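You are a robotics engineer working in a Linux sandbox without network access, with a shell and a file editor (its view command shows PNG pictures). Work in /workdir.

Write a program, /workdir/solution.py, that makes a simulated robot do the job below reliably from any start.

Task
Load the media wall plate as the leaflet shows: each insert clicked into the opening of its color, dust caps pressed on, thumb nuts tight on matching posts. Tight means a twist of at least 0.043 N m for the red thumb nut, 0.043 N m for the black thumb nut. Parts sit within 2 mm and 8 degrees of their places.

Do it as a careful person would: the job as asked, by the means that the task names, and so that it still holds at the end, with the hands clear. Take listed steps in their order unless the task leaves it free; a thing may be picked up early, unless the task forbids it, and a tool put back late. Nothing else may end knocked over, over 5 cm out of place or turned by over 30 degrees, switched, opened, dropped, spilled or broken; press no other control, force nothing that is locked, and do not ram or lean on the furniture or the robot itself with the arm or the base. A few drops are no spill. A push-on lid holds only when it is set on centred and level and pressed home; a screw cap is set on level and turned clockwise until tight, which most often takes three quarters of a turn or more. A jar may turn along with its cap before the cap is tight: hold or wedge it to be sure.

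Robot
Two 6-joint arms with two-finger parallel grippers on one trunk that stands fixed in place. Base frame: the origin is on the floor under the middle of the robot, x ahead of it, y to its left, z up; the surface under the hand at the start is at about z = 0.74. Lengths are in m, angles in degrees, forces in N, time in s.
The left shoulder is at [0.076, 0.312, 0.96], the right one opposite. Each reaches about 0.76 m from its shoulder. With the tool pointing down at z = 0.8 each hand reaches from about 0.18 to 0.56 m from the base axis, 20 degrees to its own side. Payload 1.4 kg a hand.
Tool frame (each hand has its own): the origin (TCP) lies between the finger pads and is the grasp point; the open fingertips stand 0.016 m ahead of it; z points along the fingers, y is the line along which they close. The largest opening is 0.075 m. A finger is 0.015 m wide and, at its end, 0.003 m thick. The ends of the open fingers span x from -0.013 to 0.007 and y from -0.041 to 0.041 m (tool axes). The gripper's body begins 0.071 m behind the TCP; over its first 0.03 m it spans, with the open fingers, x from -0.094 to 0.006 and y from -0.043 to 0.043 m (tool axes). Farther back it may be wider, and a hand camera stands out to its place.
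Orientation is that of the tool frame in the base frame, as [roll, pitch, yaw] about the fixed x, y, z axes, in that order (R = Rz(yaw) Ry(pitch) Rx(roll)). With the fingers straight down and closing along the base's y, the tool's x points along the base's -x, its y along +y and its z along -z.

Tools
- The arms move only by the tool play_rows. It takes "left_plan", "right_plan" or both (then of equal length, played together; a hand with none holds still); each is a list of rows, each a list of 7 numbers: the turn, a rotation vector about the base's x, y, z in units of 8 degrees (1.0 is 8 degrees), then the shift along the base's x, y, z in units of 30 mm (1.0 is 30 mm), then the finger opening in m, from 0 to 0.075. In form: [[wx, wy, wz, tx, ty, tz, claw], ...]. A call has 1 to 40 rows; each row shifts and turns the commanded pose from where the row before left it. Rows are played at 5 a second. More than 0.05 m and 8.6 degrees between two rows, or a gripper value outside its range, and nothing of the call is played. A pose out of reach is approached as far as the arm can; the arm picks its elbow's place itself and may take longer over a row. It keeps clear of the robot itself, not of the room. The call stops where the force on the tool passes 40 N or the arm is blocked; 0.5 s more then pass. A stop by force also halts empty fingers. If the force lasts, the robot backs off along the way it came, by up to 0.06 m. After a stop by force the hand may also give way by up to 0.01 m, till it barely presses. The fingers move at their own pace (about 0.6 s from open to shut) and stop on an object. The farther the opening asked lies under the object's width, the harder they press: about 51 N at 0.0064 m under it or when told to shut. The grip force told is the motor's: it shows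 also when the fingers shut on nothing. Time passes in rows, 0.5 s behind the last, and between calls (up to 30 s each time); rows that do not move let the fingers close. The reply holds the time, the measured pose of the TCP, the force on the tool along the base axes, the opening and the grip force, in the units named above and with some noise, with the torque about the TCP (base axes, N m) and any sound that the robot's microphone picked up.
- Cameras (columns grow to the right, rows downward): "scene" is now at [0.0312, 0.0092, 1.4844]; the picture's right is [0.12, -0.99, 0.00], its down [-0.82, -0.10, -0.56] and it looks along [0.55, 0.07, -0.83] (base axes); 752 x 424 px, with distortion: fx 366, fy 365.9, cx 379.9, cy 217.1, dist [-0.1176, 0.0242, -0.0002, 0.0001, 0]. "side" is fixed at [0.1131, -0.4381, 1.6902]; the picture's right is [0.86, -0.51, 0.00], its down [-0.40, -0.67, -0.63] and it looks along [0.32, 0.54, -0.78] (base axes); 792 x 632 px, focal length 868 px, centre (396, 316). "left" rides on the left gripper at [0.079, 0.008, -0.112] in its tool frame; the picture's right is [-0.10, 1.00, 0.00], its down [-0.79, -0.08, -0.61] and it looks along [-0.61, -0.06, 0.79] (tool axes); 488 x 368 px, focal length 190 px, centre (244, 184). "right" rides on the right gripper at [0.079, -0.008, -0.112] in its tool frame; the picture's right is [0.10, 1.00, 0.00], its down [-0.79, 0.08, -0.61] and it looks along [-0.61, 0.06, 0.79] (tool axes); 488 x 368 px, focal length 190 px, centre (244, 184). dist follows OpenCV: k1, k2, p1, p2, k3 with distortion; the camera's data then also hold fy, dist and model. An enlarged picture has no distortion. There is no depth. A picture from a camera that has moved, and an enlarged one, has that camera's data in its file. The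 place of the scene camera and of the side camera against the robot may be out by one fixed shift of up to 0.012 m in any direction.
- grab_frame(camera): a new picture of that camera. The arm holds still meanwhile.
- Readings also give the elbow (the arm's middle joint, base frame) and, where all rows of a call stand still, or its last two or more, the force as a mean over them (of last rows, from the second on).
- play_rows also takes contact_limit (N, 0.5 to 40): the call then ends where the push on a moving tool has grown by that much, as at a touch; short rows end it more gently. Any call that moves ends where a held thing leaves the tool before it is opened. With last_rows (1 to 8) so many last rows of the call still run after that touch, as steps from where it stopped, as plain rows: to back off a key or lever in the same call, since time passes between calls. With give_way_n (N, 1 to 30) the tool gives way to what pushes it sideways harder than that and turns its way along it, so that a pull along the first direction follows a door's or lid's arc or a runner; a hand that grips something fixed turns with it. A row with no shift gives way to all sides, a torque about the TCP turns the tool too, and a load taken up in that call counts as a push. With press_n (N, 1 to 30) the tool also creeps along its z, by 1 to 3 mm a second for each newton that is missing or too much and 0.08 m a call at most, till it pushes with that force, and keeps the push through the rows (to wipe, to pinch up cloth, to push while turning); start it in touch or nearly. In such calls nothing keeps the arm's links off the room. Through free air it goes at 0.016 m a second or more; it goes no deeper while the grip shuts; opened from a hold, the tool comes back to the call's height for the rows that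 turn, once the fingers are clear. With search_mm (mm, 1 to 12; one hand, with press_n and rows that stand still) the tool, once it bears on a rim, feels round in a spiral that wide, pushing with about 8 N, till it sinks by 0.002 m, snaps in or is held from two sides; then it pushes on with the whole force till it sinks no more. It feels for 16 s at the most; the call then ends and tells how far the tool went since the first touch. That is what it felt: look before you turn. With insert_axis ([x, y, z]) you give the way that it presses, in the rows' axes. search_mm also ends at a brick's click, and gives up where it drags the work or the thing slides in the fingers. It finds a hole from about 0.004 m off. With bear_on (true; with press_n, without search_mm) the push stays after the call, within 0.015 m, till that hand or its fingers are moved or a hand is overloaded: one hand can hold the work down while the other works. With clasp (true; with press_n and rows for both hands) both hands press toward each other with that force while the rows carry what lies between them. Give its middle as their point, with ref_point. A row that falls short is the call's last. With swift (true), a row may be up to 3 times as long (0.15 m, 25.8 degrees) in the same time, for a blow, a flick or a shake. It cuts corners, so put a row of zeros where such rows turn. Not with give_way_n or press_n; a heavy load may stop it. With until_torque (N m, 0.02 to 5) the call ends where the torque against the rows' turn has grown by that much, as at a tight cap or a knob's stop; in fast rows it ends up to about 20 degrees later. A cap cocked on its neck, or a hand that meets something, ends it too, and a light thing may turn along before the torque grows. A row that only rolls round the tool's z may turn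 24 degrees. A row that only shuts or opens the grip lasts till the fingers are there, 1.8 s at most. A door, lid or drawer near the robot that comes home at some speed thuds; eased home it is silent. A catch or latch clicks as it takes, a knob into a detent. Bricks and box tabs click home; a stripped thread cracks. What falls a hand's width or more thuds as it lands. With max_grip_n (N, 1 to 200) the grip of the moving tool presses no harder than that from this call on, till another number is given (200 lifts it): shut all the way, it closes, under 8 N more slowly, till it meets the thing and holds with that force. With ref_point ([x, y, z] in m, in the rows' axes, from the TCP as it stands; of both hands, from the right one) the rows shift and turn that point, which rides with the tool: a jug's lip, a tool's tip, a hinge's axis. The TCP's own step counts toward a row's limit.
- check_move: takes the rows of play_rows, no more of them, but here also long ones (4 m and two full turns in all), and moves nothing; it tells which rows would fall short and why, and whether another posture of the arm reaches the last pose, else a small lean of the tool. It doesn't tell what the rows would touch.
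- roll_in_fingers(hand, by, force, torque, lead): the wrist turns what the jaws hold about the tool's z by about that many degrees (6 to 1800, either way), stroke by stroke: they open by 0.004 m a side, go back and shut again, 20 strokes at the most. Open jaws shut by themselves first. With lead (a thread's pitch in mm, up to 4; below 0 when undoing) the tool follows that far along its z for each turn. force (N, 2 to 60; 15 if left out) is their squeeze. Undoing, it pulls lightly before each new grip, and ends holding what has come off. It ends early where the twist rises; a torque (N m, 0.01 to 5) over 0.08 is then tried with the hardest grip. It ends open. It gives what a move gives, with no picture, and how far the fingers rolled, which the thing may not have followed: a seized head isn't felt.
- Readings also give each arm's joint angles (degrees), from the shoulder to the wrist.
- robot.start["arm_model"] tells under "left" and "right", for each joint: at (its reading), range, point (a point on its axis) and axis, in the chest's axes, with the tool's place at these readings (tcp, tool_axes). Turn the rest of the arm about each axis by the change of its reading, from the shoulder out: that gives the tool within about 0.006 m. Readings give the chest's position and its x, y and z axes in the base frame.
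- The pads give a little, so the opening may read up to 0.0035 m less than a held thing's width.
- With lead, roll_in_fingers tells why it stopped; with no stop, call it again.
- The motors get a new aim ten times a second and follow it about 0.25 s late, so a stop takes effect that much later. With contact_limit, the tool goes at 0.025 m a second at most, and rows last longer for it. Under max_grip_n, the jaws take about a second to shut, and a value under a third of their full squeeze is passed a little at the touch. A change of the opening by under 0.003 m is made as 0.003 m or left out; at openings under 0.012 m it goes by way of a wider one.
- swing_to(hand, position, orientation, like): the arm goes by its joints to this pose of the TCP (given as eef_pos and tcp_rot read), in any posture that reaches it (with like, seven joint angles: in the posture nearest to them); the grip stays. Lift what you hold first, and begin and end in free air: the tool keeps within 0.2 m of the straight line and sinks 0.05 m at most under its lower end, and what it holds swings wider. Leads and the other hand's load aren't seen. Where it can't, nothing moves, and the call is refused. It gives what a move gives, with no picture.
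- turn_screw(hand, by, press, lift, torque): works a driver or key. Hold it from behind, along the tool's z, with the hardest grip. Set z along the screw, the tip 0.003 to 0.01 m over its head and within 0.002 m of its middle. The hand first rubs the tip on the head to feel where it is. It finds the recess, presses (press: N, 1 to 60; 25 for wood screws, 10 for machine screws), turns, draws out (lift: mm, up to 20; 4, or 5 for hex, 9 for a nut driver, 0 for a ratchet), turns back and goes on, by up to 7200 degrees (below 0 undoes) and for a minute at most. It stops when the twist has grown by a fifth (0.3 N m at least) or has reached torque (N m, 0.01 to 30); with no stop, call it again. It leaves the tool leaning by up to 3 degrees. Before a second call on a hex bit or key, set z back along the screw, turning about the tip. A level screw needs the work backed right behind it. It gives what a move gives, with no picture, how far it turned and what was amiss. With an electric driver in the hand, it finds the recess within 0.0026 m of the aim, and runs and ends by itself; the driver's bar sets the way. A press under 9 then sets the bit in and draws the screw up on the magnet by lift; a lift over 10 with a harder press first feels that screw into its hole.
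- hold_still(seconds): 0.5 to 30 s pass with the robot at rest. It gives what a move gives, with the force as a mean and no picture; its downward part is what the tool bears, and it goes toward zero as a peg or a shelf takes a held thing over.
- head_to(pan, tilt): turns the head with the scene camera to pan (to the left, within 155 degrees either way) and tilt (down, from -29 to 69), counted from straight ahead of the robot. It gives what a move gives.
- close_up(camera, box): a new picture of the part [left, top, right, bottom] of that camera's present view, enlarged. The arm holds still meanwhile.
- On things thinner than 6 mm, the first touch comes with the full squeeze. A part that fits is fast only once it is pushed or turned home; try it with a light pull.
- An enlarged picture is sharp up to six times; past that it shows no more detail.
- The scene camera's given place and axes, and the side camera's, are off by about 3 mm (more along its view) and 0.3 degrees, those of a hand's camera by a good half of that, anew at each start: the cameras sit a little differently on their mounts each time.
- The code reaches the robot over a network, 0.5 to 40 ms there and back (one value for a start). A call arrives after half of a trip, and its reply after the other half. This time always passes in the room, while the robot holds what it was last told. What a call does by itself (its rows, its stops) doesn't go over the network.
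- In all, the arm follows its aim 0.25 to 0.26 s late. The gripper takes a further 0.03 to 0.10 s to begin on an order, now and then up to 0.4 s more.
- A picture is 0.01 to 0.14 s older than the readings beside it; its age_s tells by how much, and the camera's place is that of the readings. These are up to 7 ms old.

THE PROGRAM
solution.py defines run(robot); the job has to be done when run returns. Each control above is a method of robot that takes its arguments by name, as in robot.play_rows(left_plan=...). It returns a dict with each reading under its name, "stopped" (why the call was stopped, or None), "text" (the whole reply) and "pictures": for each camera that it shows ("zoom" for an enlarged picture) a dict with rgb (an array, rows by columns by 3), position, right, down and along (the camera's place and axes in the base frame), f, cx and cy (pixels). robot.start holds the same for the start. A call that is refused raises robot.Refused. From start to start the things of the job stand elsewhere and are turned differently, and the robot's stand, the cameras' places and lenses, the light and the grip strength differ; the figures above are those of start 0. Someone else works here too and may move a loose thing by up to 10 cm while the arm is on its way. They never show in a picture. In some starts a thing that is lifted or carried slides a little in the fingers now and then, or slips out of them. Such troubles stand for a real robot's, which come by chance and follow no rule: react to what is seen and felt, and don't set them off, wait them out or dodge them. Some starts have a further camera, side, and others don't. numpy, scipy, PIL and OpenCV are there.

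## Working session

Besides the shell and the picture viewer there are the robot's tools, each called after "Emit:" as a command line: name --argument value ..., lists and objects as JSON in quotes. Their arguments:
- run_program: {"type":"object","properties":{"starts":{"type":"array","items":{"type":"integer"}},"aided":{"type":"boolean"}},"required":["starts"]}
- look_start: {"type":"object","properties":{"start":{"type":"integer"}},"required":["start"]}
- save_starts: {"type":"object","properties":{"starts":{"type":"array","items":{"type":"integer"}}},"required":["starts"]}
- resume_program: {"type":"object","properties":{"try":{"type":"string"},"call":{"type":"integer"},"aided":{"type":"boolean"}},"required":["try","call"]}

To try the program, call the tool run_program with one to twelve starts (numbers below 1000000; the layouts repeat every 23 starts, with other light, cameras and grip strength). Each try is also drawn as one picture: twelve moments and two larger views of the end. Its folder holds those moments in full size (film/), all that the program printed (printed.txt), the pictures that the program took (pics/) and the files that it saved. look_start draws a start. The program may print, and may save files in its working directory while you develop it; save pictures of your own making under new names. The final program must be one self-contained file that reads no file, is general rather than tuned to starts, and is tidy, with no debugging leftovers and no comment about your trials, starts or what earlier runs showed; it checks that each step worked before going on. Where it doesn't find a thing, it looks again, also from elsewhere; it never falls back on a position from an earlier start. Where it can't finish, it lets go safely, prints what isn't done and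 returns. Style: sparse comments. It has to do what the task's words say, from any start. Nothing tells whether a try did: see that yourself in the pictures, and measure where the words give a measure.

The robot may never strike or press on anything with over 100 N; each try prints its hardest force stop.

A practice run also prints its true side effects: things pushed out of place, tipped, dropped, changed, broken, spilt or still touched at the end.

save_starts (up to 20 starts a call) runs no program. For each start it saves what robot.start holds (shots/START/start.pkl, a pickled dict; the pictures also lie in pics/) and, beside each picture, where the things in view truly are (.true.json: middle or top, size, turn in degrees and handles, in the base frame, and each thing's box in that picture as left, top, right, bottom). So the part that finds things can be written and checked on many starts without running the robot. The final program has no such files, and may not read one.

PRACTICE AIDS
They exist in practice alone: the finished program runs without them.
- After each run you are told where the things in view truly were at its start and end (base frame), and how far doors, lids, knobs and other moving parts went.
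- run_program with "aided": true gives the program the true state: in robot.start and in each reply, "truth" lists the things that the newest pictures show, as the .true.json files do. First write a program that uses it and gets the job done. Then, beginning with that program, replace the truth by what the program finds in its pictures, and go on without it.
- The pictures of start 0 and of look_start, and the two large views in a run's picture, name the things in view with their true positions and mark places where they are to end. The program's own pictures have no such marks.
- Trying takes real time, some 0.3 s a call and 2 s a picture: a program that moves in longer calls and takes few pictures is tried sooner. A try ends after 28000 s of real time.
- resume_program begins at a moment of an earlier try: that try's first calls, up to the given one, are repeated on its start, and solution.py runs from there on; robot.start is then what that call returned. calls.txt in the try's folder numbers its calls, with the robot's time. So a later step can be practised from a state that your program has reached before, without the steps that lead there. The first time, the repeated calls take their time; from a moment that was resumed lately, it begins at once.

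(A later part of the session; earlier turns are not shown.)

```bash
cd /workdir && cat src/d_vision.py
```

```text
# ---------------------------------------------------------------- vision

# Hue and its spread (degrees), then the ranges of saturation and brightness of faces that look sideways and up.
PAINTS = {
    'red': (4, 10, (0.45, 1, 0.14, 2), (0.45, 1, 0.4, 2)),
    'orange': (22, 5, (0.62, 1, 0.25, 2), (0.5, 1, 0.4, 2)),
    'blue': (222, 12, (0.28, 1, 0.15, 0.55), (0.4, 1, 0.3, 0.72)),
    'brass': (40, 12, (0.45, 1, 0.15, 2), (0.3, 1, 0.3, 2)),
    'white': (0, 360, (0, 0.2, 0.24, 2), (0, 0.06, 0.74, 2)),
    'grey': (0, 360, (0, 0.2, 0.2, 0.45), (0, 0.09, 0.42, 0.73)),
    'black': (0, 360, (0, 0.4, 0, 0.16), (0, 0.06, 0.17, 0.43)),
    'hole': (0, 360, (0, 1, 0, 0.12), (0, 1, 0, 0.2)),
}


def within(value, low, high, soft):
    return np.exp(-(np.maximum(np.maximum(low - value, value - high), 0) / soft) ** 2)


def likeness(rgb, paint, lit=True):
    """How well white-balanced colours pass for this paint, from 0 to 1."""
    hue, spread, *ranges = PAINTS[paint]
    h, s, v = cv2.split(cv2.cvtColor(rgb.astype(np.float32), cv2.COLOR_RGB2HSV))
    doubt = 0.008 / (v + 0.02)
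    return (within(np.abs((h - hue + 180) % 360 - 180), 0, spread / 2, spread / 2 + 40 * doubt / (s + 0.05))
            * within(s, *ranges[int(lit)][:2], 0.035 + 0.1 * s + doubt) * within(v, *ranges[int(lit)][2:], 0.03 + 0.07 * v))


def camera_of(picture):
    u, _, v = np.linalg.svd(np.c_[picture['right'], picture['down'], picture['along']])
    return pose(u @ v, picture['position'])


class View:
    """A picture without distortion, with the camera's pose in the frame in which things are fitted."""

    def __init__(self, picture, camera, white=(255, 255, 255), shaded=False):
        self.rgb, self.camera, self.white, self.shaded = picture['rgb'], camera, np.float32(white), shaded
        self.f, self.centre = picture['f'], np.array([picture['cx'], picture['cy']]) - 0.5
        self.size = np.array(self.rgb.shape[1::-1])
        soft = cv2.GaussianBlur(np.sqrt(self.rgb.astype(np.float32) + 4), (0, 0), 1.0)
        grey = soft.mean(2, keepdims=True)
        soft = grey + 1.6 * (soft - grey)
        self.gx, self.gy = (cv2.Sobel(soft, cv2.CV_32F, i, 1 - i, ksize=3) / 8 for i in (1, 0))
        self.grain = float(np.median(np.sqrt((self.gx ** 2 + self.gy ** 2).mean(2))))
        self.maps = {}

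    @property
    def eye(self):
        return self.camera[:3, 3]

    def project(self, points):
        p = apply(inv(self.camera), points)
        return self.centre + self.f * p[..., :2] / np.maximum(p[..., 2:], 1e-3)

    def ray(self, uv):
        d = (np.asarray(uv, float) - self.centre) / self.f
        return np.concatenate([d, np.ones_like(d[..., :1])], -1) @ self.camera[:3, :3].T

    def on_level(self, uv, z):
        d = self.ray(uv)
        return self.eye + d * (z - self.eye[2]) / np.minimum(d[..., 2:], -1e-3)

    def scale(self, point):
        """Pixels to the metre at this point."""
        return self.f / max(apply(inv(self.camera), point)[2], 0.02)

    def inside(self, uv, border=3):
        return ((uv > border) & (uv < self.size - 1 - border)).all(-1)

    def grid(self, shrink):
        return np.stack(np.meshgrid(*(np.arange(0, n, shrink) for n in self.size)), -1)

    def crop(self, point, width, scale):
        """The part of the picture about a point, with so many pixels to the metre at most."""
        half, uv = width / 2 * self.scale(point), np.clip(self.project(point), 8, self.size - 8)
        low, high = np.maximum(uv - half, 0).astype(int), np.minimum(uv + half, self.size).astype(int)
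        k = min(1.0, scale / self.scale(point))
        rgb = cv2.resize(self.rgb[low[1]:high[1], low[0]:high[0]], None, fx=k, fy=k, interpolation=cv2.INTER_AREA)
        cx, cy = (self.centre + 0.5 - low) * k
        return View({'rgb': rgb, 'f': self.f * k, 'cx': cx, 'cy': cy}, self.camera, self.white, self.shaded)

    def colour(self, points):
        u, v = np.clip(np.round(self.project(points)), 0, self.size - 1).astype(int).T
        return np.median(self.rgb[v, u], axis=0)

    def painted(self, paint, lit=True):
        if (paint, lit) not in self.maps:
            rgb = self.rgb / self.white
            rgb = cv2.GaussianBlur(np.where(self.rgb > 248, rgb.max(2, keepdims=True), rgb), (0, 0), 1.0)
            self.maps[paint, lit] = np.max([likeness(gain * rgb, paint, lit) for gain in (1, 1.5, 2.2, 3.2)[:1 + self.shaded * (2 + lit)]], axis=0)
        return self.maps[paint, lit]

    def corners(self, mask, blur):
        """How much sharp edges of several directions gather about each pixel."""
        square = (self.gx ** 2 + self.gy ** 2).mean(2)
        weight = mask * square / (square ** 2 + 0.4 ** 4)
        xx, xy, yy = (cv2.GaussianBlur(np.float32(weight * (a * b).mean(2)), (0, 0), blur)
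                      for a, b in ((self.gx, self.gx), (self.gx, self.gy), (self.gy, self.gy)))
        return np.sqrt(np.maximum((xx + yy) / 2 - np.hypot((xx - yy) / 2, xy), 0))

    def covered(self, outlines, grow=1):
        """Mask of the pixels within these outlines."""
        mask = np.zeros(self.rgb.shape[:2], np.uint8)
        for points in outlines:
            if apply(inv(self.camera), points)[:, 2].min() > 0.02:
                cv2.fillConvexPoly(mask, cv2.convexHull(np.round(self.project(points)).astype(np.int32)), 1)
        return cv2.dilate(mask, np.ones((2 * grow + 1,) * 2, np.uint8)) > 0

    def traced(self, placed):
        """Mask of the pixels on the edges of these models."""
        mask = np.zeros(self.rgb.shape[:2], np.uint8)
        for model, T in placed:
            _, uv, normal = self.outline(model, T)
            along = normal[:, ::-1] * [1, -1] * 0.6 * model.step * self.scale(T[:3, 3])
            cv2.polylines(mask, np.round(np.stack([uv - along, uv + along], 1)).astype(np.int32), False, 1, 2)
        return mask > 0

    def outline(self, model, T, others=(), crop=True):
        """The model's edge samples in view: their numbers, pixels and normals."""
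        i = model.edges_seen(apply(inv(T), self.eye))
        points = apply(T, model.at[i])
        uv = self.project(points)
        way = self.project(points + 1e-4 * model.way[i] @ T[:3, :3].T) - uv
        length = np.linalg.norm(way, axis=1)
        depth = apply(inv(self.camera), points)[:, 2]
        keep = (depth > 0.02) & (length * depth > 0.15e-4 * self.f) & in_sight(points, self.eye, others)
        if crop:
            keep &= self.inside(uv)
        return i[keep], uv[keep], way[keep, ::-1] * [1, -1] / length[keep, None]

    def surface(self, model, T, others=()):
        """The model's face samples in view: their pixels, paints, whether they face up, and their areas (mm²)."""
        i, facing = model.spots_seen(apply(inv(T), self.eye))
        points = apply(T, model.spot[i])
        keep = in_sight(points, self.eye, others)
        i, area = i[keep], facing[keep] * (1000 * model.spacing) ** 2
        return self.project(points[keep]), model.spot_paint[i], model.spot_normal[i] @ T[2, :3] > 0.75, area

    def contrast(self, uv, normal, offsets):
        """How much the picture looks like an edge at these offsets across each sample, from 0 to 1, and the slope."""
        along = normal[:, ::-1] * [1, -1]
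        gx = gy = 0
        for t in (-2, 0, 2):
            at = ((uv + t * along)[:, None] + offsets[None, :, None] * normal[:, None]).astype(np.float32)
            gx = gx + cv2.remap(self.gx, at, None, cv2.INTER_LINEAR) / 3
            gy = gy + cv2.remap(self.gy, at, None, cv2.INTER_LINEAR) / 3
        n = normal[:, None, None]
        across = ((gx * n[..., 0] + gy * n[..., 1]) ** 2).mean(2)
        aside = ((gx * n[..., 1] - gy * n[..., 0]) ** 2).mean(2)
        clean = np.maximum(across - 3 * aside, 0)
        return clean / (clean + (0.07 + 1.5 * self.grain) ** 2 + 3 * aside), np.sqrt(across)

    def crests(self, uv, normal, reach):
        offsets = np.arange(-reach - 1, reach + 2.0)
        worth, slope = self.contrast(uv, normal, offsets)
        a, b, c = slope[:, :-2], slope[:, 1:-1], slope[:, 2:]
        near = cv2.dilate(slope, np.ones((1, 7), np.uint8))[:, 1:-1]
        worth = np.where((b >= a) & (b > c), worth[:, 1:-1] * np.minimum(1, 2.5 * b / (near + 1e-6)) ** 2, 0)
        return offsets[1:-1] + 0.5 * (a - c) / np.minimum(a - 2 * b + c, -1e-6) * (worth > 0), worth

    def matches(self, model, T, others=(), slack=1.0, taken=None):
        """For each edge sample in view, how well the picture bears it out."""
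        i, uv, normal = self.outline(model, T, others)
        if len(i) < 8:
            return np.zeros(0)
        place, worth = self.crests(uv, normal, int(2 * slack + 1))
        found = (worth * np.exp(-0.5 * (place / slack) ** 2)).max(1)
        return found if taken is None else np.where(taken[tuple(np.round(uv[:, ::-1]).astype(int).T)], np.minimum(found, 0.25), found)

    def agreement(self, model, T, others=(), slack=1.0):
        found = self.matches(model, T, others, slack)
        return float(found.sum() / max(len(found), 25))

    def evidence(self, model, T, others, taken=None):
        """The weight of the edges and colours that speak for this pose, less those against it."""
        taken = np.zeros(self.rgb.shape[:2], bool) if taken is None else taken
        uv, paint, lit, area = self.surface(model, T, others)
        total, inside = 0.0, self.inside(uv, 0)
        u, v = np.round(uv[inside]).astype(int).T
        for key in set(zip(paint, lit)):
            mine = ((paint == key[0]) & (lit == key[1]))[inside]
            total += area[inside][mine] @ self.vote(key, taken)[v[mine], u[mine]]
        return total + (self.matches(model, T, others, max(1.0, self.scale(T[:3, 3]) / 3500), taken) - 0.25).sum()

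    def vote(self, key, taken):
        like = self.painted(*key)
        return np.where(taken, np.minimum(like - 0.7, 0), like - 0.6) * (0.4 if key[1] else 0.25)

    def pulls(self, model, T, others, width):
        """For each edge sample, how a turn and a shift of the model move it, and the edges found across it."""
        i, uv, normal = self.outline(model, T, others)
        if len(i) < 12:
            return None
        M = inv(self.camera) @ T
        p = apply(M, model.at[i])
        pull = np.c_[normal, -(normal * p[:, :2]).sum(1) / p[:, 2]] * (self.f / p[:, 2:]) @ M[:3, :3]
        return np.c_[np.cross(model.at[i], pull), pull], *self.crests(uv, normal, width)

    def coarse(self, shrink):
        """Maps of the edges that run in each of eight directions."""
        if shrink not in self.maps:
            layers = []
            for a in np.arange(8) * np.pi / 8:
                across = ((self.gx * np.cos(a) + self.gy * np.sin(a)) ** 2).mean(2)
                aside = ((self.gx * np.sin(a) - self.gy * np.cos(a)) ** 2).mean(2)
                clean = np.maximum(across - 4 * aside, 0).astype(np.float32)
                edge = np.sqrt(clean / (clean + np.float32(0.15 + 2 * self.grain) ** 2))
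                edge = cv2.dilate(cv2.blur(edge, (3, 3)), np.ones((shrink | 1,) * 2, np.uint8))
                layers.append(cv2.GaussianBlur(edge, (0, 0), 0.6 * shrink)[::shrink, ::shrink])
            self.maps[shrink] = np.array(layers) - 0.6 * np.mean(layers, axis=0)
        return self.maps[shrink]

    def edge_terms(self, model, T, others=(), most=140):
        """A template of the model's edges: layer, pixel and weight of each term."""
        _, uv, normal = self.outline(model, T, others, crop=False)
        seen = np.flatnonzero(self.inside(uv, -20))
        pick = seen[np.linspace(0, len(seen) - 1, min(most, len(seen))).astype(int)]
        bins = np.round(np.arctan2(normal[pick, 1], normal[pick, 0]) * 8 / np.pi).astype(int) % 8
        return bins, uv[pick], np.full(len(pick), len(seen) / max(len(pick), 1))

    def swung(self, T, point, shift):
        """The pose turned about the camera so that the point moves by this shift in the picture."""
        a, b = unit(point - self.eye), unit(self.ray(self.project(point) + shift))
        return pose(rot(np.cross(a, b), between(a, b)), self.eye) @ pose(None, -self.eye) @ T


class Slider:
    """Finds the shift at which a template gathers the most from a stack of maps."""

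    def __init__(self, layers, shrink, reach, drag=0.0):
        self.shrink, self.r = shrink, int(np.ceil(reach / shrink))
        square = np.linspace(-1, 1, 2 * self.r + 1) ** 2
        self.worth = 1 - drag * (square + square[:, None])
        padded = np.pad(np.float32(layers), ((0, 0), *[(2 * self.r + 1,) * 2] * 2))
        self.windows = np.lib.stride_tricks.sliding_window_view(padded, (2 * self.r + 1,) * 2, (1, 2))

    def best(self, layer, uv, weight):
        u, v = np.clip(np.round(uv / self.shrink).astype(int) + self.r + 1, 0, np.array(self.windows.shape[2:0:-1]) - 1).T
        total = np.tensordot(np.float32(weight), self.windows[layer, v, u], 1) * self.worth
        row, column = np.unravel_index(total.argmax(), total.shape)
        return float(total.max()), (np.array([column, row]) - self.r) * self.shrink


def spread_of(turn, shift):
    return np.diag(np.r_[np.radians(np.ones(3) * turn), np.ones(3) * shift / 1000] ** 2)


def fit(views, model, T, spread, others=(), reach=8, about=None):
    """Pull the model onto the edges. spread is the covariance of its turn and shift from the expected pose."""
    about = T if about is None else about
    axes = np.kron(np.eye(2), about[:3, :3])
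    prior = axes.T @ np.linalg.inv(spread) @ axes
    for width in [w for w in (24, 16, 10, 6, 4) if w <= reach] + [3, 2]:
        found = [p for p in (view.pulls(model, T, others, width) for view in views) if p]
        off, step = inv(about) @ T, np.zeros(6)
        off = np.r_[rotvec(off[:3, :3]), off[:3, 3]]
        for sigma in np.maximum(np.array([0.6, 0.45, 0.35, 0.3]) * width, 0.7):
            A, b = prior.copy(), -prior @ off
            for J, place, worth in found:
                w = worth * np.exp(-0.5 * ((place - (J @ step)[:, None]) / sigma) ** 2)
                total = w.sum(1)
                weight = total / (total + 0.25) / max(sigma, 1.0) ** 2 * min(1.0, 40 / len(J))
                A += J.T @ (J * weight[:, None])
                b += J.T @ (weight * (w * place).sum(1) / (total + 1e-9))
            step = np.linalg.solve(A, b)
        T = T @ twist(step)
    return T


def locate(view, model, T, reach, spread, others=(), turns=(0,), scales=(1,)):
    """Find a thing whose picture is out by up to reach pixels. Gives how well it agrees, and its pose."""
    middle, slider, found = T[:3, 3], Slider(view.coarse(4), 4, reach, 0.1), []
    for turn, scale in itertools.product(turns, scales):
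        H = pose(rot(middle - view.eye, turn) @ T[:3, :3], view.eye + (middle - view.eye) * scale)
        terms = view.edge_terms(model, H, others)
        total, shift = slider.best(*terms)
        found.append((total / max(terms[2].sum(), 1), view.swung(H, H[:3, 3], shift)))
    fits = []
    for H in [T] + [H for _, H in sorted(found, key=lambda f: -f[0])[:3]]:
        for width in (16, 4):
            H = fit([view], model, H, spread, others, width)
        fits.append((view.agreement(model, H, others), H))
    return max(fits, key=lambda f: f[0])


def zoom(robot, name, lens, camera, point, width):
    """An enlarged picture that is about this wide at the point."""
    p = apply(inv(camera), point)
    size = np.array(lens['rgb'].shape[1::-1], float)
    x = p[:2] / max(p[2], 0.02)
    if lens.get('dist') is not None:
        x = x * (1 + lens['dist'][0] * (x @ x) + lens['dist'][1] * (x @ x) ** 2)
    half = size / 2 * np.clip(width * lens['f'] / max(p[2], 0.02) / size[0], 1 / 6, 1)
    middle = np.clip(np.array([lens['cx'], lens['cy']]) + lens['f'] * x, half, size - half)
    area = [int(round(v)) for v in (*(middle - half), *(middle + half))]
    return robot.close_up(camera=name, box=area)['pictures']['zoom']
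```

```bash
cd /workdir && cat src/e_arm.py
```

```text
# ---------------------------------------------------------------- arms

STIFFNESS = np.array([80, 80, 80, 10, 10, 10.0])
FRICTION = np.array([[0.4, 1.55, 0.9, 1.3, 1.1, 0.9], [-0.4, -2, -1.25, -1.35, -1.1, -0.9]])  # Degrees by which each joint trails its aim, either way.
SHOULDER = np.eye(6)[1]
OPEN = 0.075
STRETCHED = 55  # Under this elbow angle the arm follows quick steps badly.


class Trouble(Exception):
    """A step did not go as planned."""


def gap_of(A, B):
    """Turn (degrees) and shift (mm) from A to B, in A's axes."""
    D = inv(A) @ B
    return np.r_[np.degrees(rotvec(D[:3, :3])), 1000 * D[:3, 3]]


class Arm:
    """One arm, driven in joint angles so that friction and softness can be allowed for."""

    def __init__(self, robot, hand):
        self.robot, self.hand, self.side, self.clicked = robot, hand, side_of(hand), False
        self.offsets, self.base, self.lag = np.zeros(6), np.zeros(3), FRICTION.copy()
        self.read(robot.hold_still(seconds=0.5))
        self.aim, self.claw, self.in_step, self.parked = self.q, OPEN, False, False
        self.lens, self.white = robot.grab_frame(camera=hand)['pictures'][hand], (255, 255, 255)
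        self.mount = self.rated_mount = inv(self.tool()) @ camera_of(self.lens)
        self.part = self.held = None

    def read(self, reply):
        h, self.reply = self.hand, reply
        R = Rotation.from_euler('xyz', reply[h + '_tcp_rot'], degrees=True).as_matrix()
        q = solve_arm(h, pose(R, reply[h + '_eef_pos']))[0]
        J = self.jacobian(q, self.tool(q)[:3, 3]) * np.repeat([10, 0.6], 3)[:, None]
        self.q = q + np.linalg.solve(J.T @ J + np.eye(6), np.delete(reply[h + '_joint angles'], 2) - q)
        self.gap, self.torque = reply[h + '_finger_gap'], np.array(reply[h + '_torque'])
        self.clicked |= 'snap' in reply['text'] or 'click' in reply['text']
        check_time(reply)  #dbg
        self.force = np.array(reply.get(h + '_mean force', reply[h + '_ft_force']))  #dbg

    def order(self, name, **arguments):
        try:
            self.read(getattr(self.robot, name)(**arguments))
        except self.robot.Refused as refusal:
            self.aim, self.in_step = self.q, False
            raise Trouble(f'a move was refused: {refusal}')

    def tool(self, q=None):
        return shifted(arm_frames(self.hand, (self.q if q is None else q) + self.offsets)[1], self.base)

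    def body(self):
        return [(hand_model(round(1000 * self.gap)), self.tool())]

    def solve(self, T):
        T = np.array(T)
        T[..., :3, 3] -= self.base
        q, reach, _ = solve_arm(self.hand, T)
        q = q - self.offsets
        return q, reach, np.minimum(q - LOW, HIGH - q).min(-1)

    def joints(self, T):
        return np.clip(self.solve(T)[0], LOW + [0, 0, 18, 0, 0, 0], HIGH)

    def jacobian(self, q, point):
        """Shift of a point that rides with the tool, and the tool's turn, for each radian of each joint."""
        T = self.tool(q)
        moved = [self.tool(q + d) @ inv(T) for d in np.eye(6) * 0.01]
        return np.array([np.r_[apply(D, point) - point, rotvec(D[:3, :3])] for D in moved]).T / np.radians(0.01)

    def arc(self, point):
        """The way along which the shoulder alone raises a point, for each metre of height."""
        way = self.jacobian(self.q, point)[:3, 1]
        return way / way[2]

    def rest(self):
        """Wait till the arm has stopped creeping."""
        for _ in range(5):
            before = self.tool()[:3, 3]
            self.order('hold_still', seconds=0.5)
            if np.linalg.norm(self.tool()[:3, 3] - before) < 0.0005:
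                return

    def look(self, point, width):
        self.rest()
        camera = self.tool() @ self.mount
        return View(zoom(self.robot, self.hand, self.lens, camera, point, width), camera, self.white, shaded=True)

    def swing(self, q):
        """Go by the robot's own joint move, after which the motors' aims are known exactly."""
        T = arm_frames(self.hand, q)[1]
        turn = Rotation.from_matrix(T[:3, :3]).as_euler('xyz', degrees=True)
        self.order('swing_to', hand=self.hand, position=T[:3, 3].tolist(), orientation=turn.tolist(), like=np.insert(q, 2, 0).tolist())
        self.aim, self.in_step = q, True
        self.play([q] * 2)

    def play(self, aims, **options):
        """Send the motors through these joint angles."""
        path, pace = [self.aim], 3 if options.get('swift') else 1
        for q in aims:
            A, B, last = arm_frames(self.hand, path[-1])[1], arm_frames(self.hand, q)[1], path[-1]
            n = 1 + int(max(np.linalg.norm(B[:3, 3] - A[:3, 3]) / 0.04, angle(B @ inv(A)) / 7, np.abs(q - last).max() / 9) / pace)
            path += [last + (q - last) * (i + 1) / n for i in range(n)]
        poses = [arm_frames(self.hand, q)[1] for q in path]
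        shifts = np.diff([T[:3, 3].round(4) for T in poses], axis=0)  # The robot rounds each shift, and that must not add up.
        rows = [[*(np.degrees(rotvec(B[:3, :3] @ A[:3, :3].T)) / 8).tolist(), *(shift / 0.03).tolist(), float(self.claw)]
                for A, B, shift in zip(poses, poses[1:], shifts)]
        for i in range(0, len(rows), 40):
            self.order('play_rows', **{self.hand + '_plan': rows[i:i + 40]}, **options)
            if extra(self.reply): say('      >', *extra(self.reply))  #dbg
            if self.reply['stopped']:
                self.aim, self.in_step = self.q, False
                raise Trouble(self.reply['stopped'])
        self.aim = path[-1]

    def follow(self, path, still=1, learn=True):
        """Bring the joints along this path; each motor's aim leads by what its friction takes."""
        before, last, lead, aims = self.q, self.q, np.clip(self.aim - self.q, self.lag[1], self.lag[0]), []
        for q in path:
            moving = np.abs(q - last) > 0.04
            lead = np.where(moving, np.where(q > last, self.lag[0], self.lag[1]), lead)
            last = np.where(moving, q, last)
            aims.append(q + lead)
        slow = int(np.clip((STRETCHED + 5 - self.q[2]) / 4, 0, 7))
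        self.play([*np.linspace(self.aim, aims[0], slow + 2)[1:], *aims[1:], *aims[-1:] * (still + still * slow // 2)])
        for way in range(2 * (learn and self.q[2] > STRETCHED)):
            moved = (lead == self.lag[way]) & (np.abs(self.q - before) > 0.6)
            lag = self.lag[way] + 0.2 * moved * np.clip(self.aim - self.q - self.lag[way], -0.5, 0.5)
            self.lag[way] = np.clip(lag / FRICTION[way], 0.7, [1.3, 1.25, 1.15, 1.1, 1.1, 1.1]) * FRICTION[way]

    def line(self, T, step=0.012, **options):
        A = self.tool()
        n = 1 + int(max(np.linalg.norm(T[:3, 3] - A[:3, 3]) / step, angle(T @ inv(A)) / 5))
        self.follow(self.joints([blend(A, T, (i + 1) / n) for i in range(n)]), **options)

    def settle(self, T, point, within=0.0005, up=0.0015, turn=1.5, rounds=4):
        """Bring a point that rides with the tool to its place, taking up small errors in the wrist.

        An error in height is counted along the arc on which the shoulder would lower the point."""
        local, push = apply(inv(T), point), np.zeros(6)
        weigh = np.diag(1 / np.r_[within, within, up, np.full(3, np.radians(turn))])
        weigh[:2, 2] = -self.arc(point)[:2] / within
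        for _ in range(rounds):
            now = self.tool()
            error = weigh @ np.r_[point - apply(now, local), rotvec(T[:3, :3] @ now[:3, :3].T)]
            if np.abs(error).max() < 1:
                return
            J = weigh @ self.jacobian(self.q, apply(now, local)) * np.radians(1)
            choices = []
            for free in itertools.product((0, 1), repeat=6):
                step = np.linalg.solve((J * free).T @ (J * free) + 0.03 * np.eye(6), (J * free).T @ error)
                scatter = (J * free * [0.15, 0.25, 0.25, 0.15, 0.15, 0.15]) ** 2
                choices.append((((error - J @ step) ** 2).sum() + 0.5 * scatter.sum() + 0.03 * step @ step, step))
            step, before = min(choices, key=lambda c: c[0])[1], self.q
            self.follow([self.q + step + np.where(push * step > 0, push, 0)], learn=False)
            stuck = (np.abs(step) > 0.04) & (np.abs(self.q - before) < np.minimum(0.08, 0.4 * np.abs(step)))
            push = stuck * (np.where(push * step > 0, push, 0) + 0.15 * np.sign(step))

    def load(self, q, point, force):
        """How far the motors' aims must lead for the tool to bear on a point with this force."""
        return np.degrees(force @ self.jacobian(q, point)[:3] / STIFFNESS)

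    def skid(self, point):
        """The level way in which a point slips when the wrist gives under it."""
        wrist = self.jacobian(self.q, point)[:3, 3:]
        return unit(wrist @ wrist[2] * [1, 1, 0])

    def brace(self, point):
        """Set the aims within the joints' friction so that a light touch from below moves none of them."""
        spare = (self.lag[0] - self.lag[1]) / 5
        aim = self.q + self.lag.mean(0) + np.clip(self.load(self.q, point, -2 * Z), -spare, spare)
        self.play([np.where(SHOULDER, self.aim, aim)])

    def rock(self, rise, point):
        """Raise or lower a point by the shoulder alone, so that the other joints stay where they were set. A light touch ends it."""
        goal = self.q[1] + np.degrees(rise / self.jacobian(self.q, point)[2, 1])
        way, lag, most = (1, self.lag[0, 1], 0.8) if rise < 0 else (-1, self.lag[1, 1], 2)
        aim = self.aim + SHOULDER * way * max(way * (self.q[1] + lag - self.aim[1]) - 0.5, 0)
        while way * (goal - self.q[1]) > 0.08 and way * (aim[1] - self.q[1] - lag) < most:
            last, aim = aim, aim + SHOULDER * way * np.clip(0.8 * way * (goal - self.q[1]), 0.15, 0.6)
            self.play([(last + aim) / 2, aim])

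    def stir(self, point, growth, drop, push):
        """Bear lightly on a point and push it round in a widening spiral, till it drops by so much or strays; then push it down."""
        q, local = self.q, apply(inv(self.tool()), point)
        rest = q + np.where(SHOULDER, self.lag[0], self.lag.mean(0))
        for first in range(0, int(13 / growth), 7):
            forces = [(1 + growth * i / 6) * rot(Z, 60 * i) @ X - 2.5 * Z for i in range(first, first + 7)]
            self.play([rest + self.load(q, point, force) for force in forces])
            moved = apply(self.tool(), local) - point
            say('     stir %.1f' % np.linalg.norm(forces[-1][:2]), np.round(1000 * np.r_[moved @ self.skid(point), moved @ np.cross(Z, self.skid(point)), moved[2]], 1))  #dbg
            if moved[2] < -drop or np.linalg.norm(moved[:2]) > 0.005:
                break
        self.play([rest + self.load(q, point, -force * Z) for force in (3, push, push, 3)])
        self.play([self.q + self.lag.mean(0)])

    def grip(self, opening, force=None):
        self.claw = float(np.clip(opening, 0, OPEN))
        self.play([self.aim], **({'max_grip_n': force} if force else {}))

    def find_fingers(self):
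        """Correct the camera's place on the gripper by where it sees the open fingers."""
        tool, wire = self.tool(), finger_outline(1000 * OPEN)
        view = self.look(tool[:3, 3], 0.135)
        fits = [locate(view, wire, tool @ pose(None, self.mount[:3, 2] * d), 16, spread_of(0.2, 2)) for d in (-0.003, 0, 0.003)]
        score, T = max(fits, key=lambda f: f[0])
        say('fingers', self.hand, round(score, 2), gap_of(tool, T))  #dbg
        if score > 0.3:
            self.mount = self.rated_mount = shifted(self.mount, -apply(inv(tool), T[:3, 3]))

    def calibrate(self, sightings):
        """Fit the joints' offsets to pairs of joint readings and true poses of the hand's camera."""
        def mount(x):
            return self.rated_mount @ twist(np.r_[np.radians(x[9:12]), x[12:] / 1000])

        def misfit(x):
            gaps = [gap_of(shifted(arm_frames(self.hand, q + x[:6])[1], x[6:9] / 1000) @ mount(x), C) for q, C in sightings]
            return np.r_[np.ravel(np.array(gaps) * [4, 4, 4, 1, 1, 1]), x / np.repeat([2, 2, 5, 0.15, 0.3], 3)]

        x = least_squares(misfit, np.zeros(15), loss='soft_l1', f_scale=2).x
        self.offsets, self.base, self.mount = x[:6], x[6:9] / 1000, mount(x)
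        self.residual = np.abs(misfit(x)[:-15].reshape(-1, 6)).max(0) / [4, 4, 4, 1, 1, 1]  #dbg
```

```bash
cd /workdir && cat src/f_world.py
```

```text
# ---------------------------------------------------------------- what lies where

LEVELS = (TABLE, TABLE + 0.009, BOARD_TOP, RACK_TOP, PLATE_TOP)
AKIN = ({'red', 'orange'}, {'orange', 'brass'}, {'white', 'grey'}, {'grey', 'black', 'hole'})
UPRIGHT, UPSIDE_DOWN, ON_X, ON_Y = np.eye(3), rot(X, 180), rot(Y, -90), rot(X, 90)


def best_view(views, point):
    return max(views, key=lambda v: min(*v.project(point), *(v.size - v.project(point))))


class Part:
    """A loose part. home gives the thing that it goes on and its seat there."""

    def __init__(self, kind, paint, model, home):
        self.kind, self.paint, self.model, self.home = kind, paint, model, home
        self.name = kind if kind == 'dust cap' else f'{paint} {kind}'
        self.is_nut, self.is_cap = kind == 'thumb nut', kind == 'dust cap'
        self.is_insert = not (self.is_nut or self.is_cap)
        self.has_rods = any(s.paint == 'brass' for s in model.solids)
        self.rests = [ON_X] + [ON_Y] * (not self.is_nut) + [UPRIGHT, UPSIDE_DOWN] * (not self.has_rods)
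        # Its heights over the seat where it meets the rim, and under which it has surely entered.
        self.rim = 0.012 if self.is_nut else 0.008 if self.is_cap else 0.009
        self.entered = 0.009 if self.is_nut else 0.0072 if kind == 'data jack' else 0.006
        self.spins = np.array([pose(rot(Z, a)) for a in range(0, 360, 15 if self.is_nut else 180)])
        self.flip = pose(UPSIDE_DOWN, 2 * model.middle)
        self.pose, self.seated, self.last_seen, self.not_at = None, False, None, []
        self.odds, self.presses = 0.0, 0

    def grips(self):
        """The ways to hold the part: the line of closing, the point between the pads, and that point in the tool frame."""
        waist = self.model.middle if self.is_cap else Z * (0.012 if self.paint == 'grey' else 0.009 if self.is_insert else 0.008)
        sides = [(axis, waist, PAD + 0.0015 * Z * self.is_cap) for axis in ((X,) if self.is_nut else (X, Y))]
        return sides + [(axis, self.model.middle, PAD - [0.0005, 0, 0.0015]) for axis in (Z, -Z) if self.is_insert]

    def middle(self, T=None):
        return apply(self.pose if T is None else T, self.model.middle)

    def resting(self, R, x, y, level):
        """The pose in which the part's middle is over x, y and its lowest point on the level."""
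        x, y = np.array([x, y]) - (R @ self.model.middle)[:2]
        return pose(R, (x, y, level - (self.model.points @ R[2]).min()))

    def weigh_ends(self, view, T, others):
        """Add what this view tells to the odds that the part's open end is where T has it."""
        for sign, H in ((1, T), (-1, T @ self.flip)):
            if self.is_cap:
                self.odds += sign * view.evidence(self.model, fit([view], self.model, H, spread_of(1.5, 1), others, 4), others)
            elif self.is_nut and H[:3, 2] @ unit(self.middle(H) - view.eye) > 0.3:
                self.odds += 2 * sign * (view.matches(NUT_MOUTH, fit([view], NUT_MOUTH, H, spread_of(0.5, 0.7), others, 6), others) - 0.4).sum()

    def likelier(self, T):
        """T, turned end for end if the odds are against it."""
        T, self.odds = T if self.odds >= 0 else T @ self.flip, abs(self.odds)
        return T

    def turns(self, rest, step=15):
        span = 360 if abs(rest[2, 2]) < 0.5 else step if self.is_nut else 180
        return [rot(Z, yaw) @ rest for yaw in range(0, span, step)]


def leaflet_parts():
    """The parts in the order of the leaflet's steps, within a step the far row first."""
    kinds = (('data jack', 'blue', jack_model('blue')), ('data jack', 'orange', jack_model('orange')),
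             ('coax coupler', 'white', coax_model()), ('video coupler', 'grey', coupler_model()),
             ('speaker post', 'red', post_model('red')), ('speaker post', 'black', post_model('black')))
    inserts = {c: Part(kind, c, model, (None, pose(None, np.r_[OPENINGS[c], 0] / 1000))) for kind, c, model in kinds}
    top = pose(None, (0, 0, 0.014))
    caps = [Part('dust cap', 'white', cap_model(), (inserts[c], top)) for c in ('blue', 'orange')]
    return [*inserts.values(), *caps, *(Part('thumb nut', c, nut_model(c), (inserts[c], top)) for c in ('red', 'black'))]


class World:
    def __init__(self):
        self.holder_model, self.board_model, self.leaflet_model = holder_model(), board_model(), leaflet_model()
        self.holder, self.boards, self.leaflet, self.parts = None, [], None, leaflet_parts()

    def fixtures(self):
        placed = [(self.holder_model, self.holder), (self.leaflet_model, self.leaflet), *((self.board_model, T) for T in self.boards)]
        return [(model, T) for model, T in placed if T is not None]

    def loose(self, but=None):
        return [(p.model, p.pose) for p in self.parts if p is not but and p.pose is not None]

    def others(self, but=None):
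        return self.fixtures() + self.loose(but)

    def seat(self, part):
        base, place = part.home
        return (self.holder if base is None else self.seat(base)) @ place

    def started(self, part, T):
        """Whether the part in this pose stands in its seat, if not yet home."""
        off = inv(self.seat(part)) @ T
        return bool(np.linalg.norm(off[:2, 3]) < 0.0035 and abs(off[2, 3]) < part.entered + 0.0005 and between(off[:3, 2], Z) < 10)

    def move_holder(self, T):
        self.holder = T
        for part in self.parts:
            part.pose = self.seat(part) if part.seated else part.pose

    def scan(self, view, model, z, xs, count):
        """The best places in the overview for a large thing whose long side faces the robot."""
        slider, found, fits = Slider(view.coarse(2), 2, 0.085 * view.scale((0.5, 0, z))), [], []
        for x, y, yaw in itertools.product(xs, np.arange(-0.42, 0.5, 0.15), range(-130, -49, 5)):
            T = pose(rot(Z, yaw), (x, y, z))
            layer, uv, weight = view.edge_terms(model, T)
            total, shift = slider.best(layer, uv, weight)
            found.append((total / len(model.at), pose(T[:3, :3], view.on_level(view.project(T[:3, 3]) + shift, z))))
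        for _, T in sorted(found, key=lambda f: -f[0]):
            if len(fits) < count + 2 and all(np.linalg.norm(T[:3, 3] - H[:3, 3]) > 0.02 for _, H in fits):
                for width in (6, 4):
                    T = fit([view], model, T, spread_of((0.1, 0.1, 4), np.array([8, 8, 0.5])), (), width)
                fits.append((view.agreement(model, T), T))
        chosen = []
        for score, T in sorted(fits, key=lambda f: -f[0]):
            if score > 0.33 and all(np.linalg.norm(T[:3, 3] - H[:3, 3]) > 0.1 for H in chosen):
                chosen.append(T)
        return chosen[:count]

    def white(self, view, holder):
        """What a white top face looks like in this view, judged by the plate."""
        points = [(x, y, 0) for x in (-0.068, -0.023, 0.023, 0.068) for y in (-0.02, 0, 0.02)]
        label = np.array([(x, np.sign(OPENINGS['grey'][1]) * 0.0386, 0) for x in (-0.006, 0, 0.006)])
        return np.float32(np.maximum(view.colour(apply(holder, points)) / [0.84, 0.81, 0.72], view.colour(apply(holder, label)) / [0.73, 0.76, 0.78]))

    def settled(self, part, T):
        """The pose set down on the top face that is just under it, and level where it nearly is."""
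        if any(np.linalg.norm(part.middle(T) - part.middle(S)) < 0.008 and between(T[:3, 2], Z) < 20 for S in self.sockets(part)):
            return T
        R, low = T[:3, :3], apply(T, part.model.points)[:, 2].min()
        if part.is_nut:
            R = R @ rot(Z, np.degrees(np.arctan2(R[2, 1], R[2, 0]))) if abs(R[2, 2]) < 0.99 else R
        up = R[:, np.abs(R[2]).argmax()] * np.sign(R[2, np.abs(R[2]).argmax()])
        if between(up, Z) < 6:
            R = rot(np.cross(up, Z), between(up, Z)) @ R
        for level in (TABLE, BOARD_TOP):
            if abs(low - level) < 0.004:
                return part.resting(R, *part.middle(T)[:2], level)
        return pose(R, T[:3, 3])

    def is_top(self, points):
        """Which of these points lie on a free top face."""
        below, above = (clearance(points + [0, 0, dz], self.fixtures()) for dz in (-0.002, 0.002))
        return ((below < 0.001) | (points[..., 2] < TABLE + 0.001)) & (above > 0)

    def taken(self, view, part, T=None):
        """The pixels that other things account for. A part that stands at T hides the leaflet, and its base if it is on that."""
        own = set(part.model.spot_paint)
        akin = own.union(*(paints for paints in AKIN if paints & own))
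        base = part.home[0] if T is not None and np.linalg.norm(part.middle(T) - part.middle(self.seat(part))) < 0.012 else None
        marks = [apply(S, o) for model, S in self.fixtures() for o in model.outlines if not base]
        marks += [apply(p.pose, s.points) for p in self.parts if p not in (part, base) and p.pose is not None for s in p.model.solids if s.paint in akin]
        mask = view.covered(marks + [apply(S, model.points) for model, S in self.fixtures() if model is self.leaflet_model and T is None])
        if part.paint in ('black', 'grey'):
            plate, *rest = (apply(self.holder, s.points) for s in self.holder_model.solids)
            mask |= view.covered(rest) & ~view.covered([plate])
        return mask | view.traced([o for o in self.others(part) if not (base and o[0] is base.model)])

    def sockets(self, part):
        """The places made for the part: the racks' pockets and its own seat."""
        pockets = [T @ pose(None, (x, 0.033, 0.024)) for T in self.boards for x in (-0.05, 0, 0.05)] if part.is_insert else []
        ready = part.home[0] is None or part.home[0].seated
        return pockets + [shifted(self.seat(part), [0, 0, dz]) for dz in (0, 0.006) if ready]

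    def blobs(self, view, part, count):
        """Where corners and colour hint at the part: points above the table, each with a rank."""
        mm = view.scale(view.on_level(view.size / 2, TABLE)) / 1000
        free = ~self.taken(view, part)
        like = cv2.GaussianBlur(view.painted(part.paint) * free, (0, 0), 4 * mm)
        rank = view.corners(free, 4.5 * mm) * np.sqrt(np.minimum(like, 0.35))
        rank[view.covered([apply(self.holder, self.holder_model.points)])] *= 0.5
        v, u = np.nonzero((rank == cv2.dilate(rank, np.ones((int(22 * mm) | 1,) * 2, np.uint8))) & (rank > 0.01))
        points = view.on_level(np.c_[u, v], TABLE + 0.018)
        homes = np.array([T[:3, 3] for T in self.boards + [self.holder]] + [part.last_seen] * (part.last_seen is not None))
        away = np.linalg.norm(points[:, None] - homes, axis=2).min(1)
        rank = rank[v, u] * within(away, 0, 0.14, 0.15) * view.inside(np.c_[u, v], 6 * mm)
        return [(rank[i], points[i]) for i in np.argsort(-rank)[:count]]

    def guesses(self, view, part, point):
        """Ways in which the part may rest about this point's line of sight: kind of rest, turn, place and level."""
        ring = np.array([[np.cos(a), np.sin(a), 0] for a in np.arange(16) * np.pi / 8])
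        for level in LEVELS:
            x, y, _ = view.on_level(view.project(point), level + 0.01)
            if self.is_top(np.array([x, y, level]) + np.vstack([0.004 * ring, 0.014 * ring])).any():
                leans = [np.eye(3)]
                ledge = self.is_top(np.array([x, y, BOARD_TOP]) + 0.02 * ring)
                if level == TABLE and 0 < ledge.sum() < 12:
                    leans.append(rot(np.cross(ring[ledge].sum(0), Z), 20 if part.is_insert else 35))
                for (i, lean), (j, rest) in itertools.product(enumerate(leans), enumerate(part.rests)):
                    for R in part.turns(rest):
                        yield (i, j, level), lean @ R, (x, y), level

    def can_rest(self, part, T, level, leaning, slack):
        gap = clearance(apply(T, part.model.at[::3]), self.others(part)).min()
        under = np.array([*part.middle(T)[:2], level]) + slack * np.array([X, Y, -X, -Y])
        return gap > -slack and (gap < slack if leaning else self.is_top(under).any())

    def recognise(self, view, part, point, blind=(), reach=0.014, slack=0.003):
        """The poses that best explain the picture about this point, each with its evidence, the best first."""
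        model, others = part.model, self.others(part) + list(blind)
        small, fine = view.crop(point, 0.11, 1700), view.crop(point, 0.11, 4500)
        top = small.on_level(small.grid(2), TABLE + 0.021)
        seen = in_sight(top.reshape(-1, 3), view.eye, [o for o in self.fixtures() + list(blind)]).reshape(top.shape[:2])
        keys, taken = [(paint, lit) for paint in sorted(set(model.spot_paint)) for lit in (False, True)], self.taken(small, part)
        votes = np.array([cv2.blur(np.float32(small.vote(key, taken)), (2, 2))[::2, ::2] for key in keys])
        layers = np.concatenate([(small.coarse(2) - 0.15) * ~taken[::2, ::2], votes])
        sliders, kinds = [Slider(layers * mask, 2, reach * small.scale(point)) for mask in (seen, 1)], {}
        for kind, R, place, level in self.guesses(view, part, point):
            T = part.resting(R, *place, level)
            uv, paint, lit, area = small.surface(model, T)
            faces = 8 + 2 * np.searchsorted([k[0] for k in keys[::2]], paint) + lit, uv, area
            total, shift = sliders[level > BOARD_TOP].best(*map(np.concatenate, zip(small.edge_terms(model, T, most=90), faces)))
            middle = small.on_level(small.project(part.middle(T)) + shift, part.middle(T)[2])
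            kinds.setdefault(kind, []).append((total, shifted(T, middle - part.middle(T)), kind))
        starts = []
        for found in kinds.values():
            found.sort(key=lambda f: -f[0])
            starts += itertools.islice((f for f in found[:8] if self.can_rest(part, f[1], f[2][2], f[2][0], slack + 0.002)), 2)
        starts = [(T, *kind[::2]) for _, T, kind in sorted(starts, key=lambda f: -f[0])[:8]]
        known = self.sockets(part) + [part.pose] * (part.pose is not None)
        starts += [(T, False, None) for T in known if np.linalg.norm(fine.project(part.middle(T)) - fine.project(point)) < 0.02 * fine.scale(point)]
        results, taken = [], self.taken(fine, part)
        for T, leaning, level in starts:
            spread = spread_of((8, 8, 10) if leaning else (1.5, 1.5, 10), np.array([4, 4, 300 * slack])) if level else spread_of(3, 400 * slack)
            T = fit([fine], model, fit([small], model, T, spread, others, 4), spread, others, 4, T)
            if level is None or self.can_rest(part, T, level, leaning, slack):
                mask = taken if level else self.taken(fine, part, T)
                results.append((fine.evidence(model, T, others, mask) - 8 * leaning - 15 * (level not in (None, TABLE, BOARD_TOP)), T))
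        return sorted(results, key=lambda r: -r[0])

    def in_socket(self, views, part, blind=()):
        others, found = self.others(part) + list(blind), [(0, None)]
        for T in self.sockets(part):
            if all(np.linalg.norm(part.middle(T) - point) > 0.012 for point in part.not_at):
                view = best_view(views, part.middle(T)).crop(part.middle(T), 0.07, 4500)
                T = fit([view], part.model, T, spread_of(2, 1.2), others, 4)
                found.append((view.evidence(part.model, T, others, self.taken(view, part, T)), T))
        return max(found, key=lambda f: f[0])

    def search(self, views, part, blind=()):
        """The evidence and pose of the best candidate for the part in these views."""
        found, tried = [self.in_socket(views, part, blind)], []
        for _, point in sorted((blob for view in views for blob in self.blobs(view, part, 8)), key=lambda b: -b[0]):
            if len(tried) < 8 and max(f[0] for f in found) < 80 and all(np.linalg.norm(point - p) > 0.012 for p in tried + part.not_at):
                tried.append(point)
                found += self.recognise(best_view(views, point), part, point, blind)[:1]
        return max(found, key=lambda f: f[0])

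    def credible(self, view, part, evidence, T, blind):
        """Whether a close view shows the part beyond doubt."""
        return evidence > 25 and view.crop(part.middle(T), 0.11, 4500).agreement(part.model, T, self.others(part) + blind, 1.3) > 0.38

    def find_parts(self, views, parts):
        """Place these parts afresh; those that stand out best come first and account for their pixels."""
        for part in parts:
            part.pose = None
        for part in parts:
            evidence, T = self.in_socket(views, part)
            part.pose = T if evidence > 35 else None
        for part in sorted(parts, key=lambda p: (p.paint == 'grey', not p.is_insert, not p.has_rods)):
            if part.pose is None:
                evidence, T = self.search(views, part)
                part.pose = self.settled(part, T) if evidence > 18 else None
```

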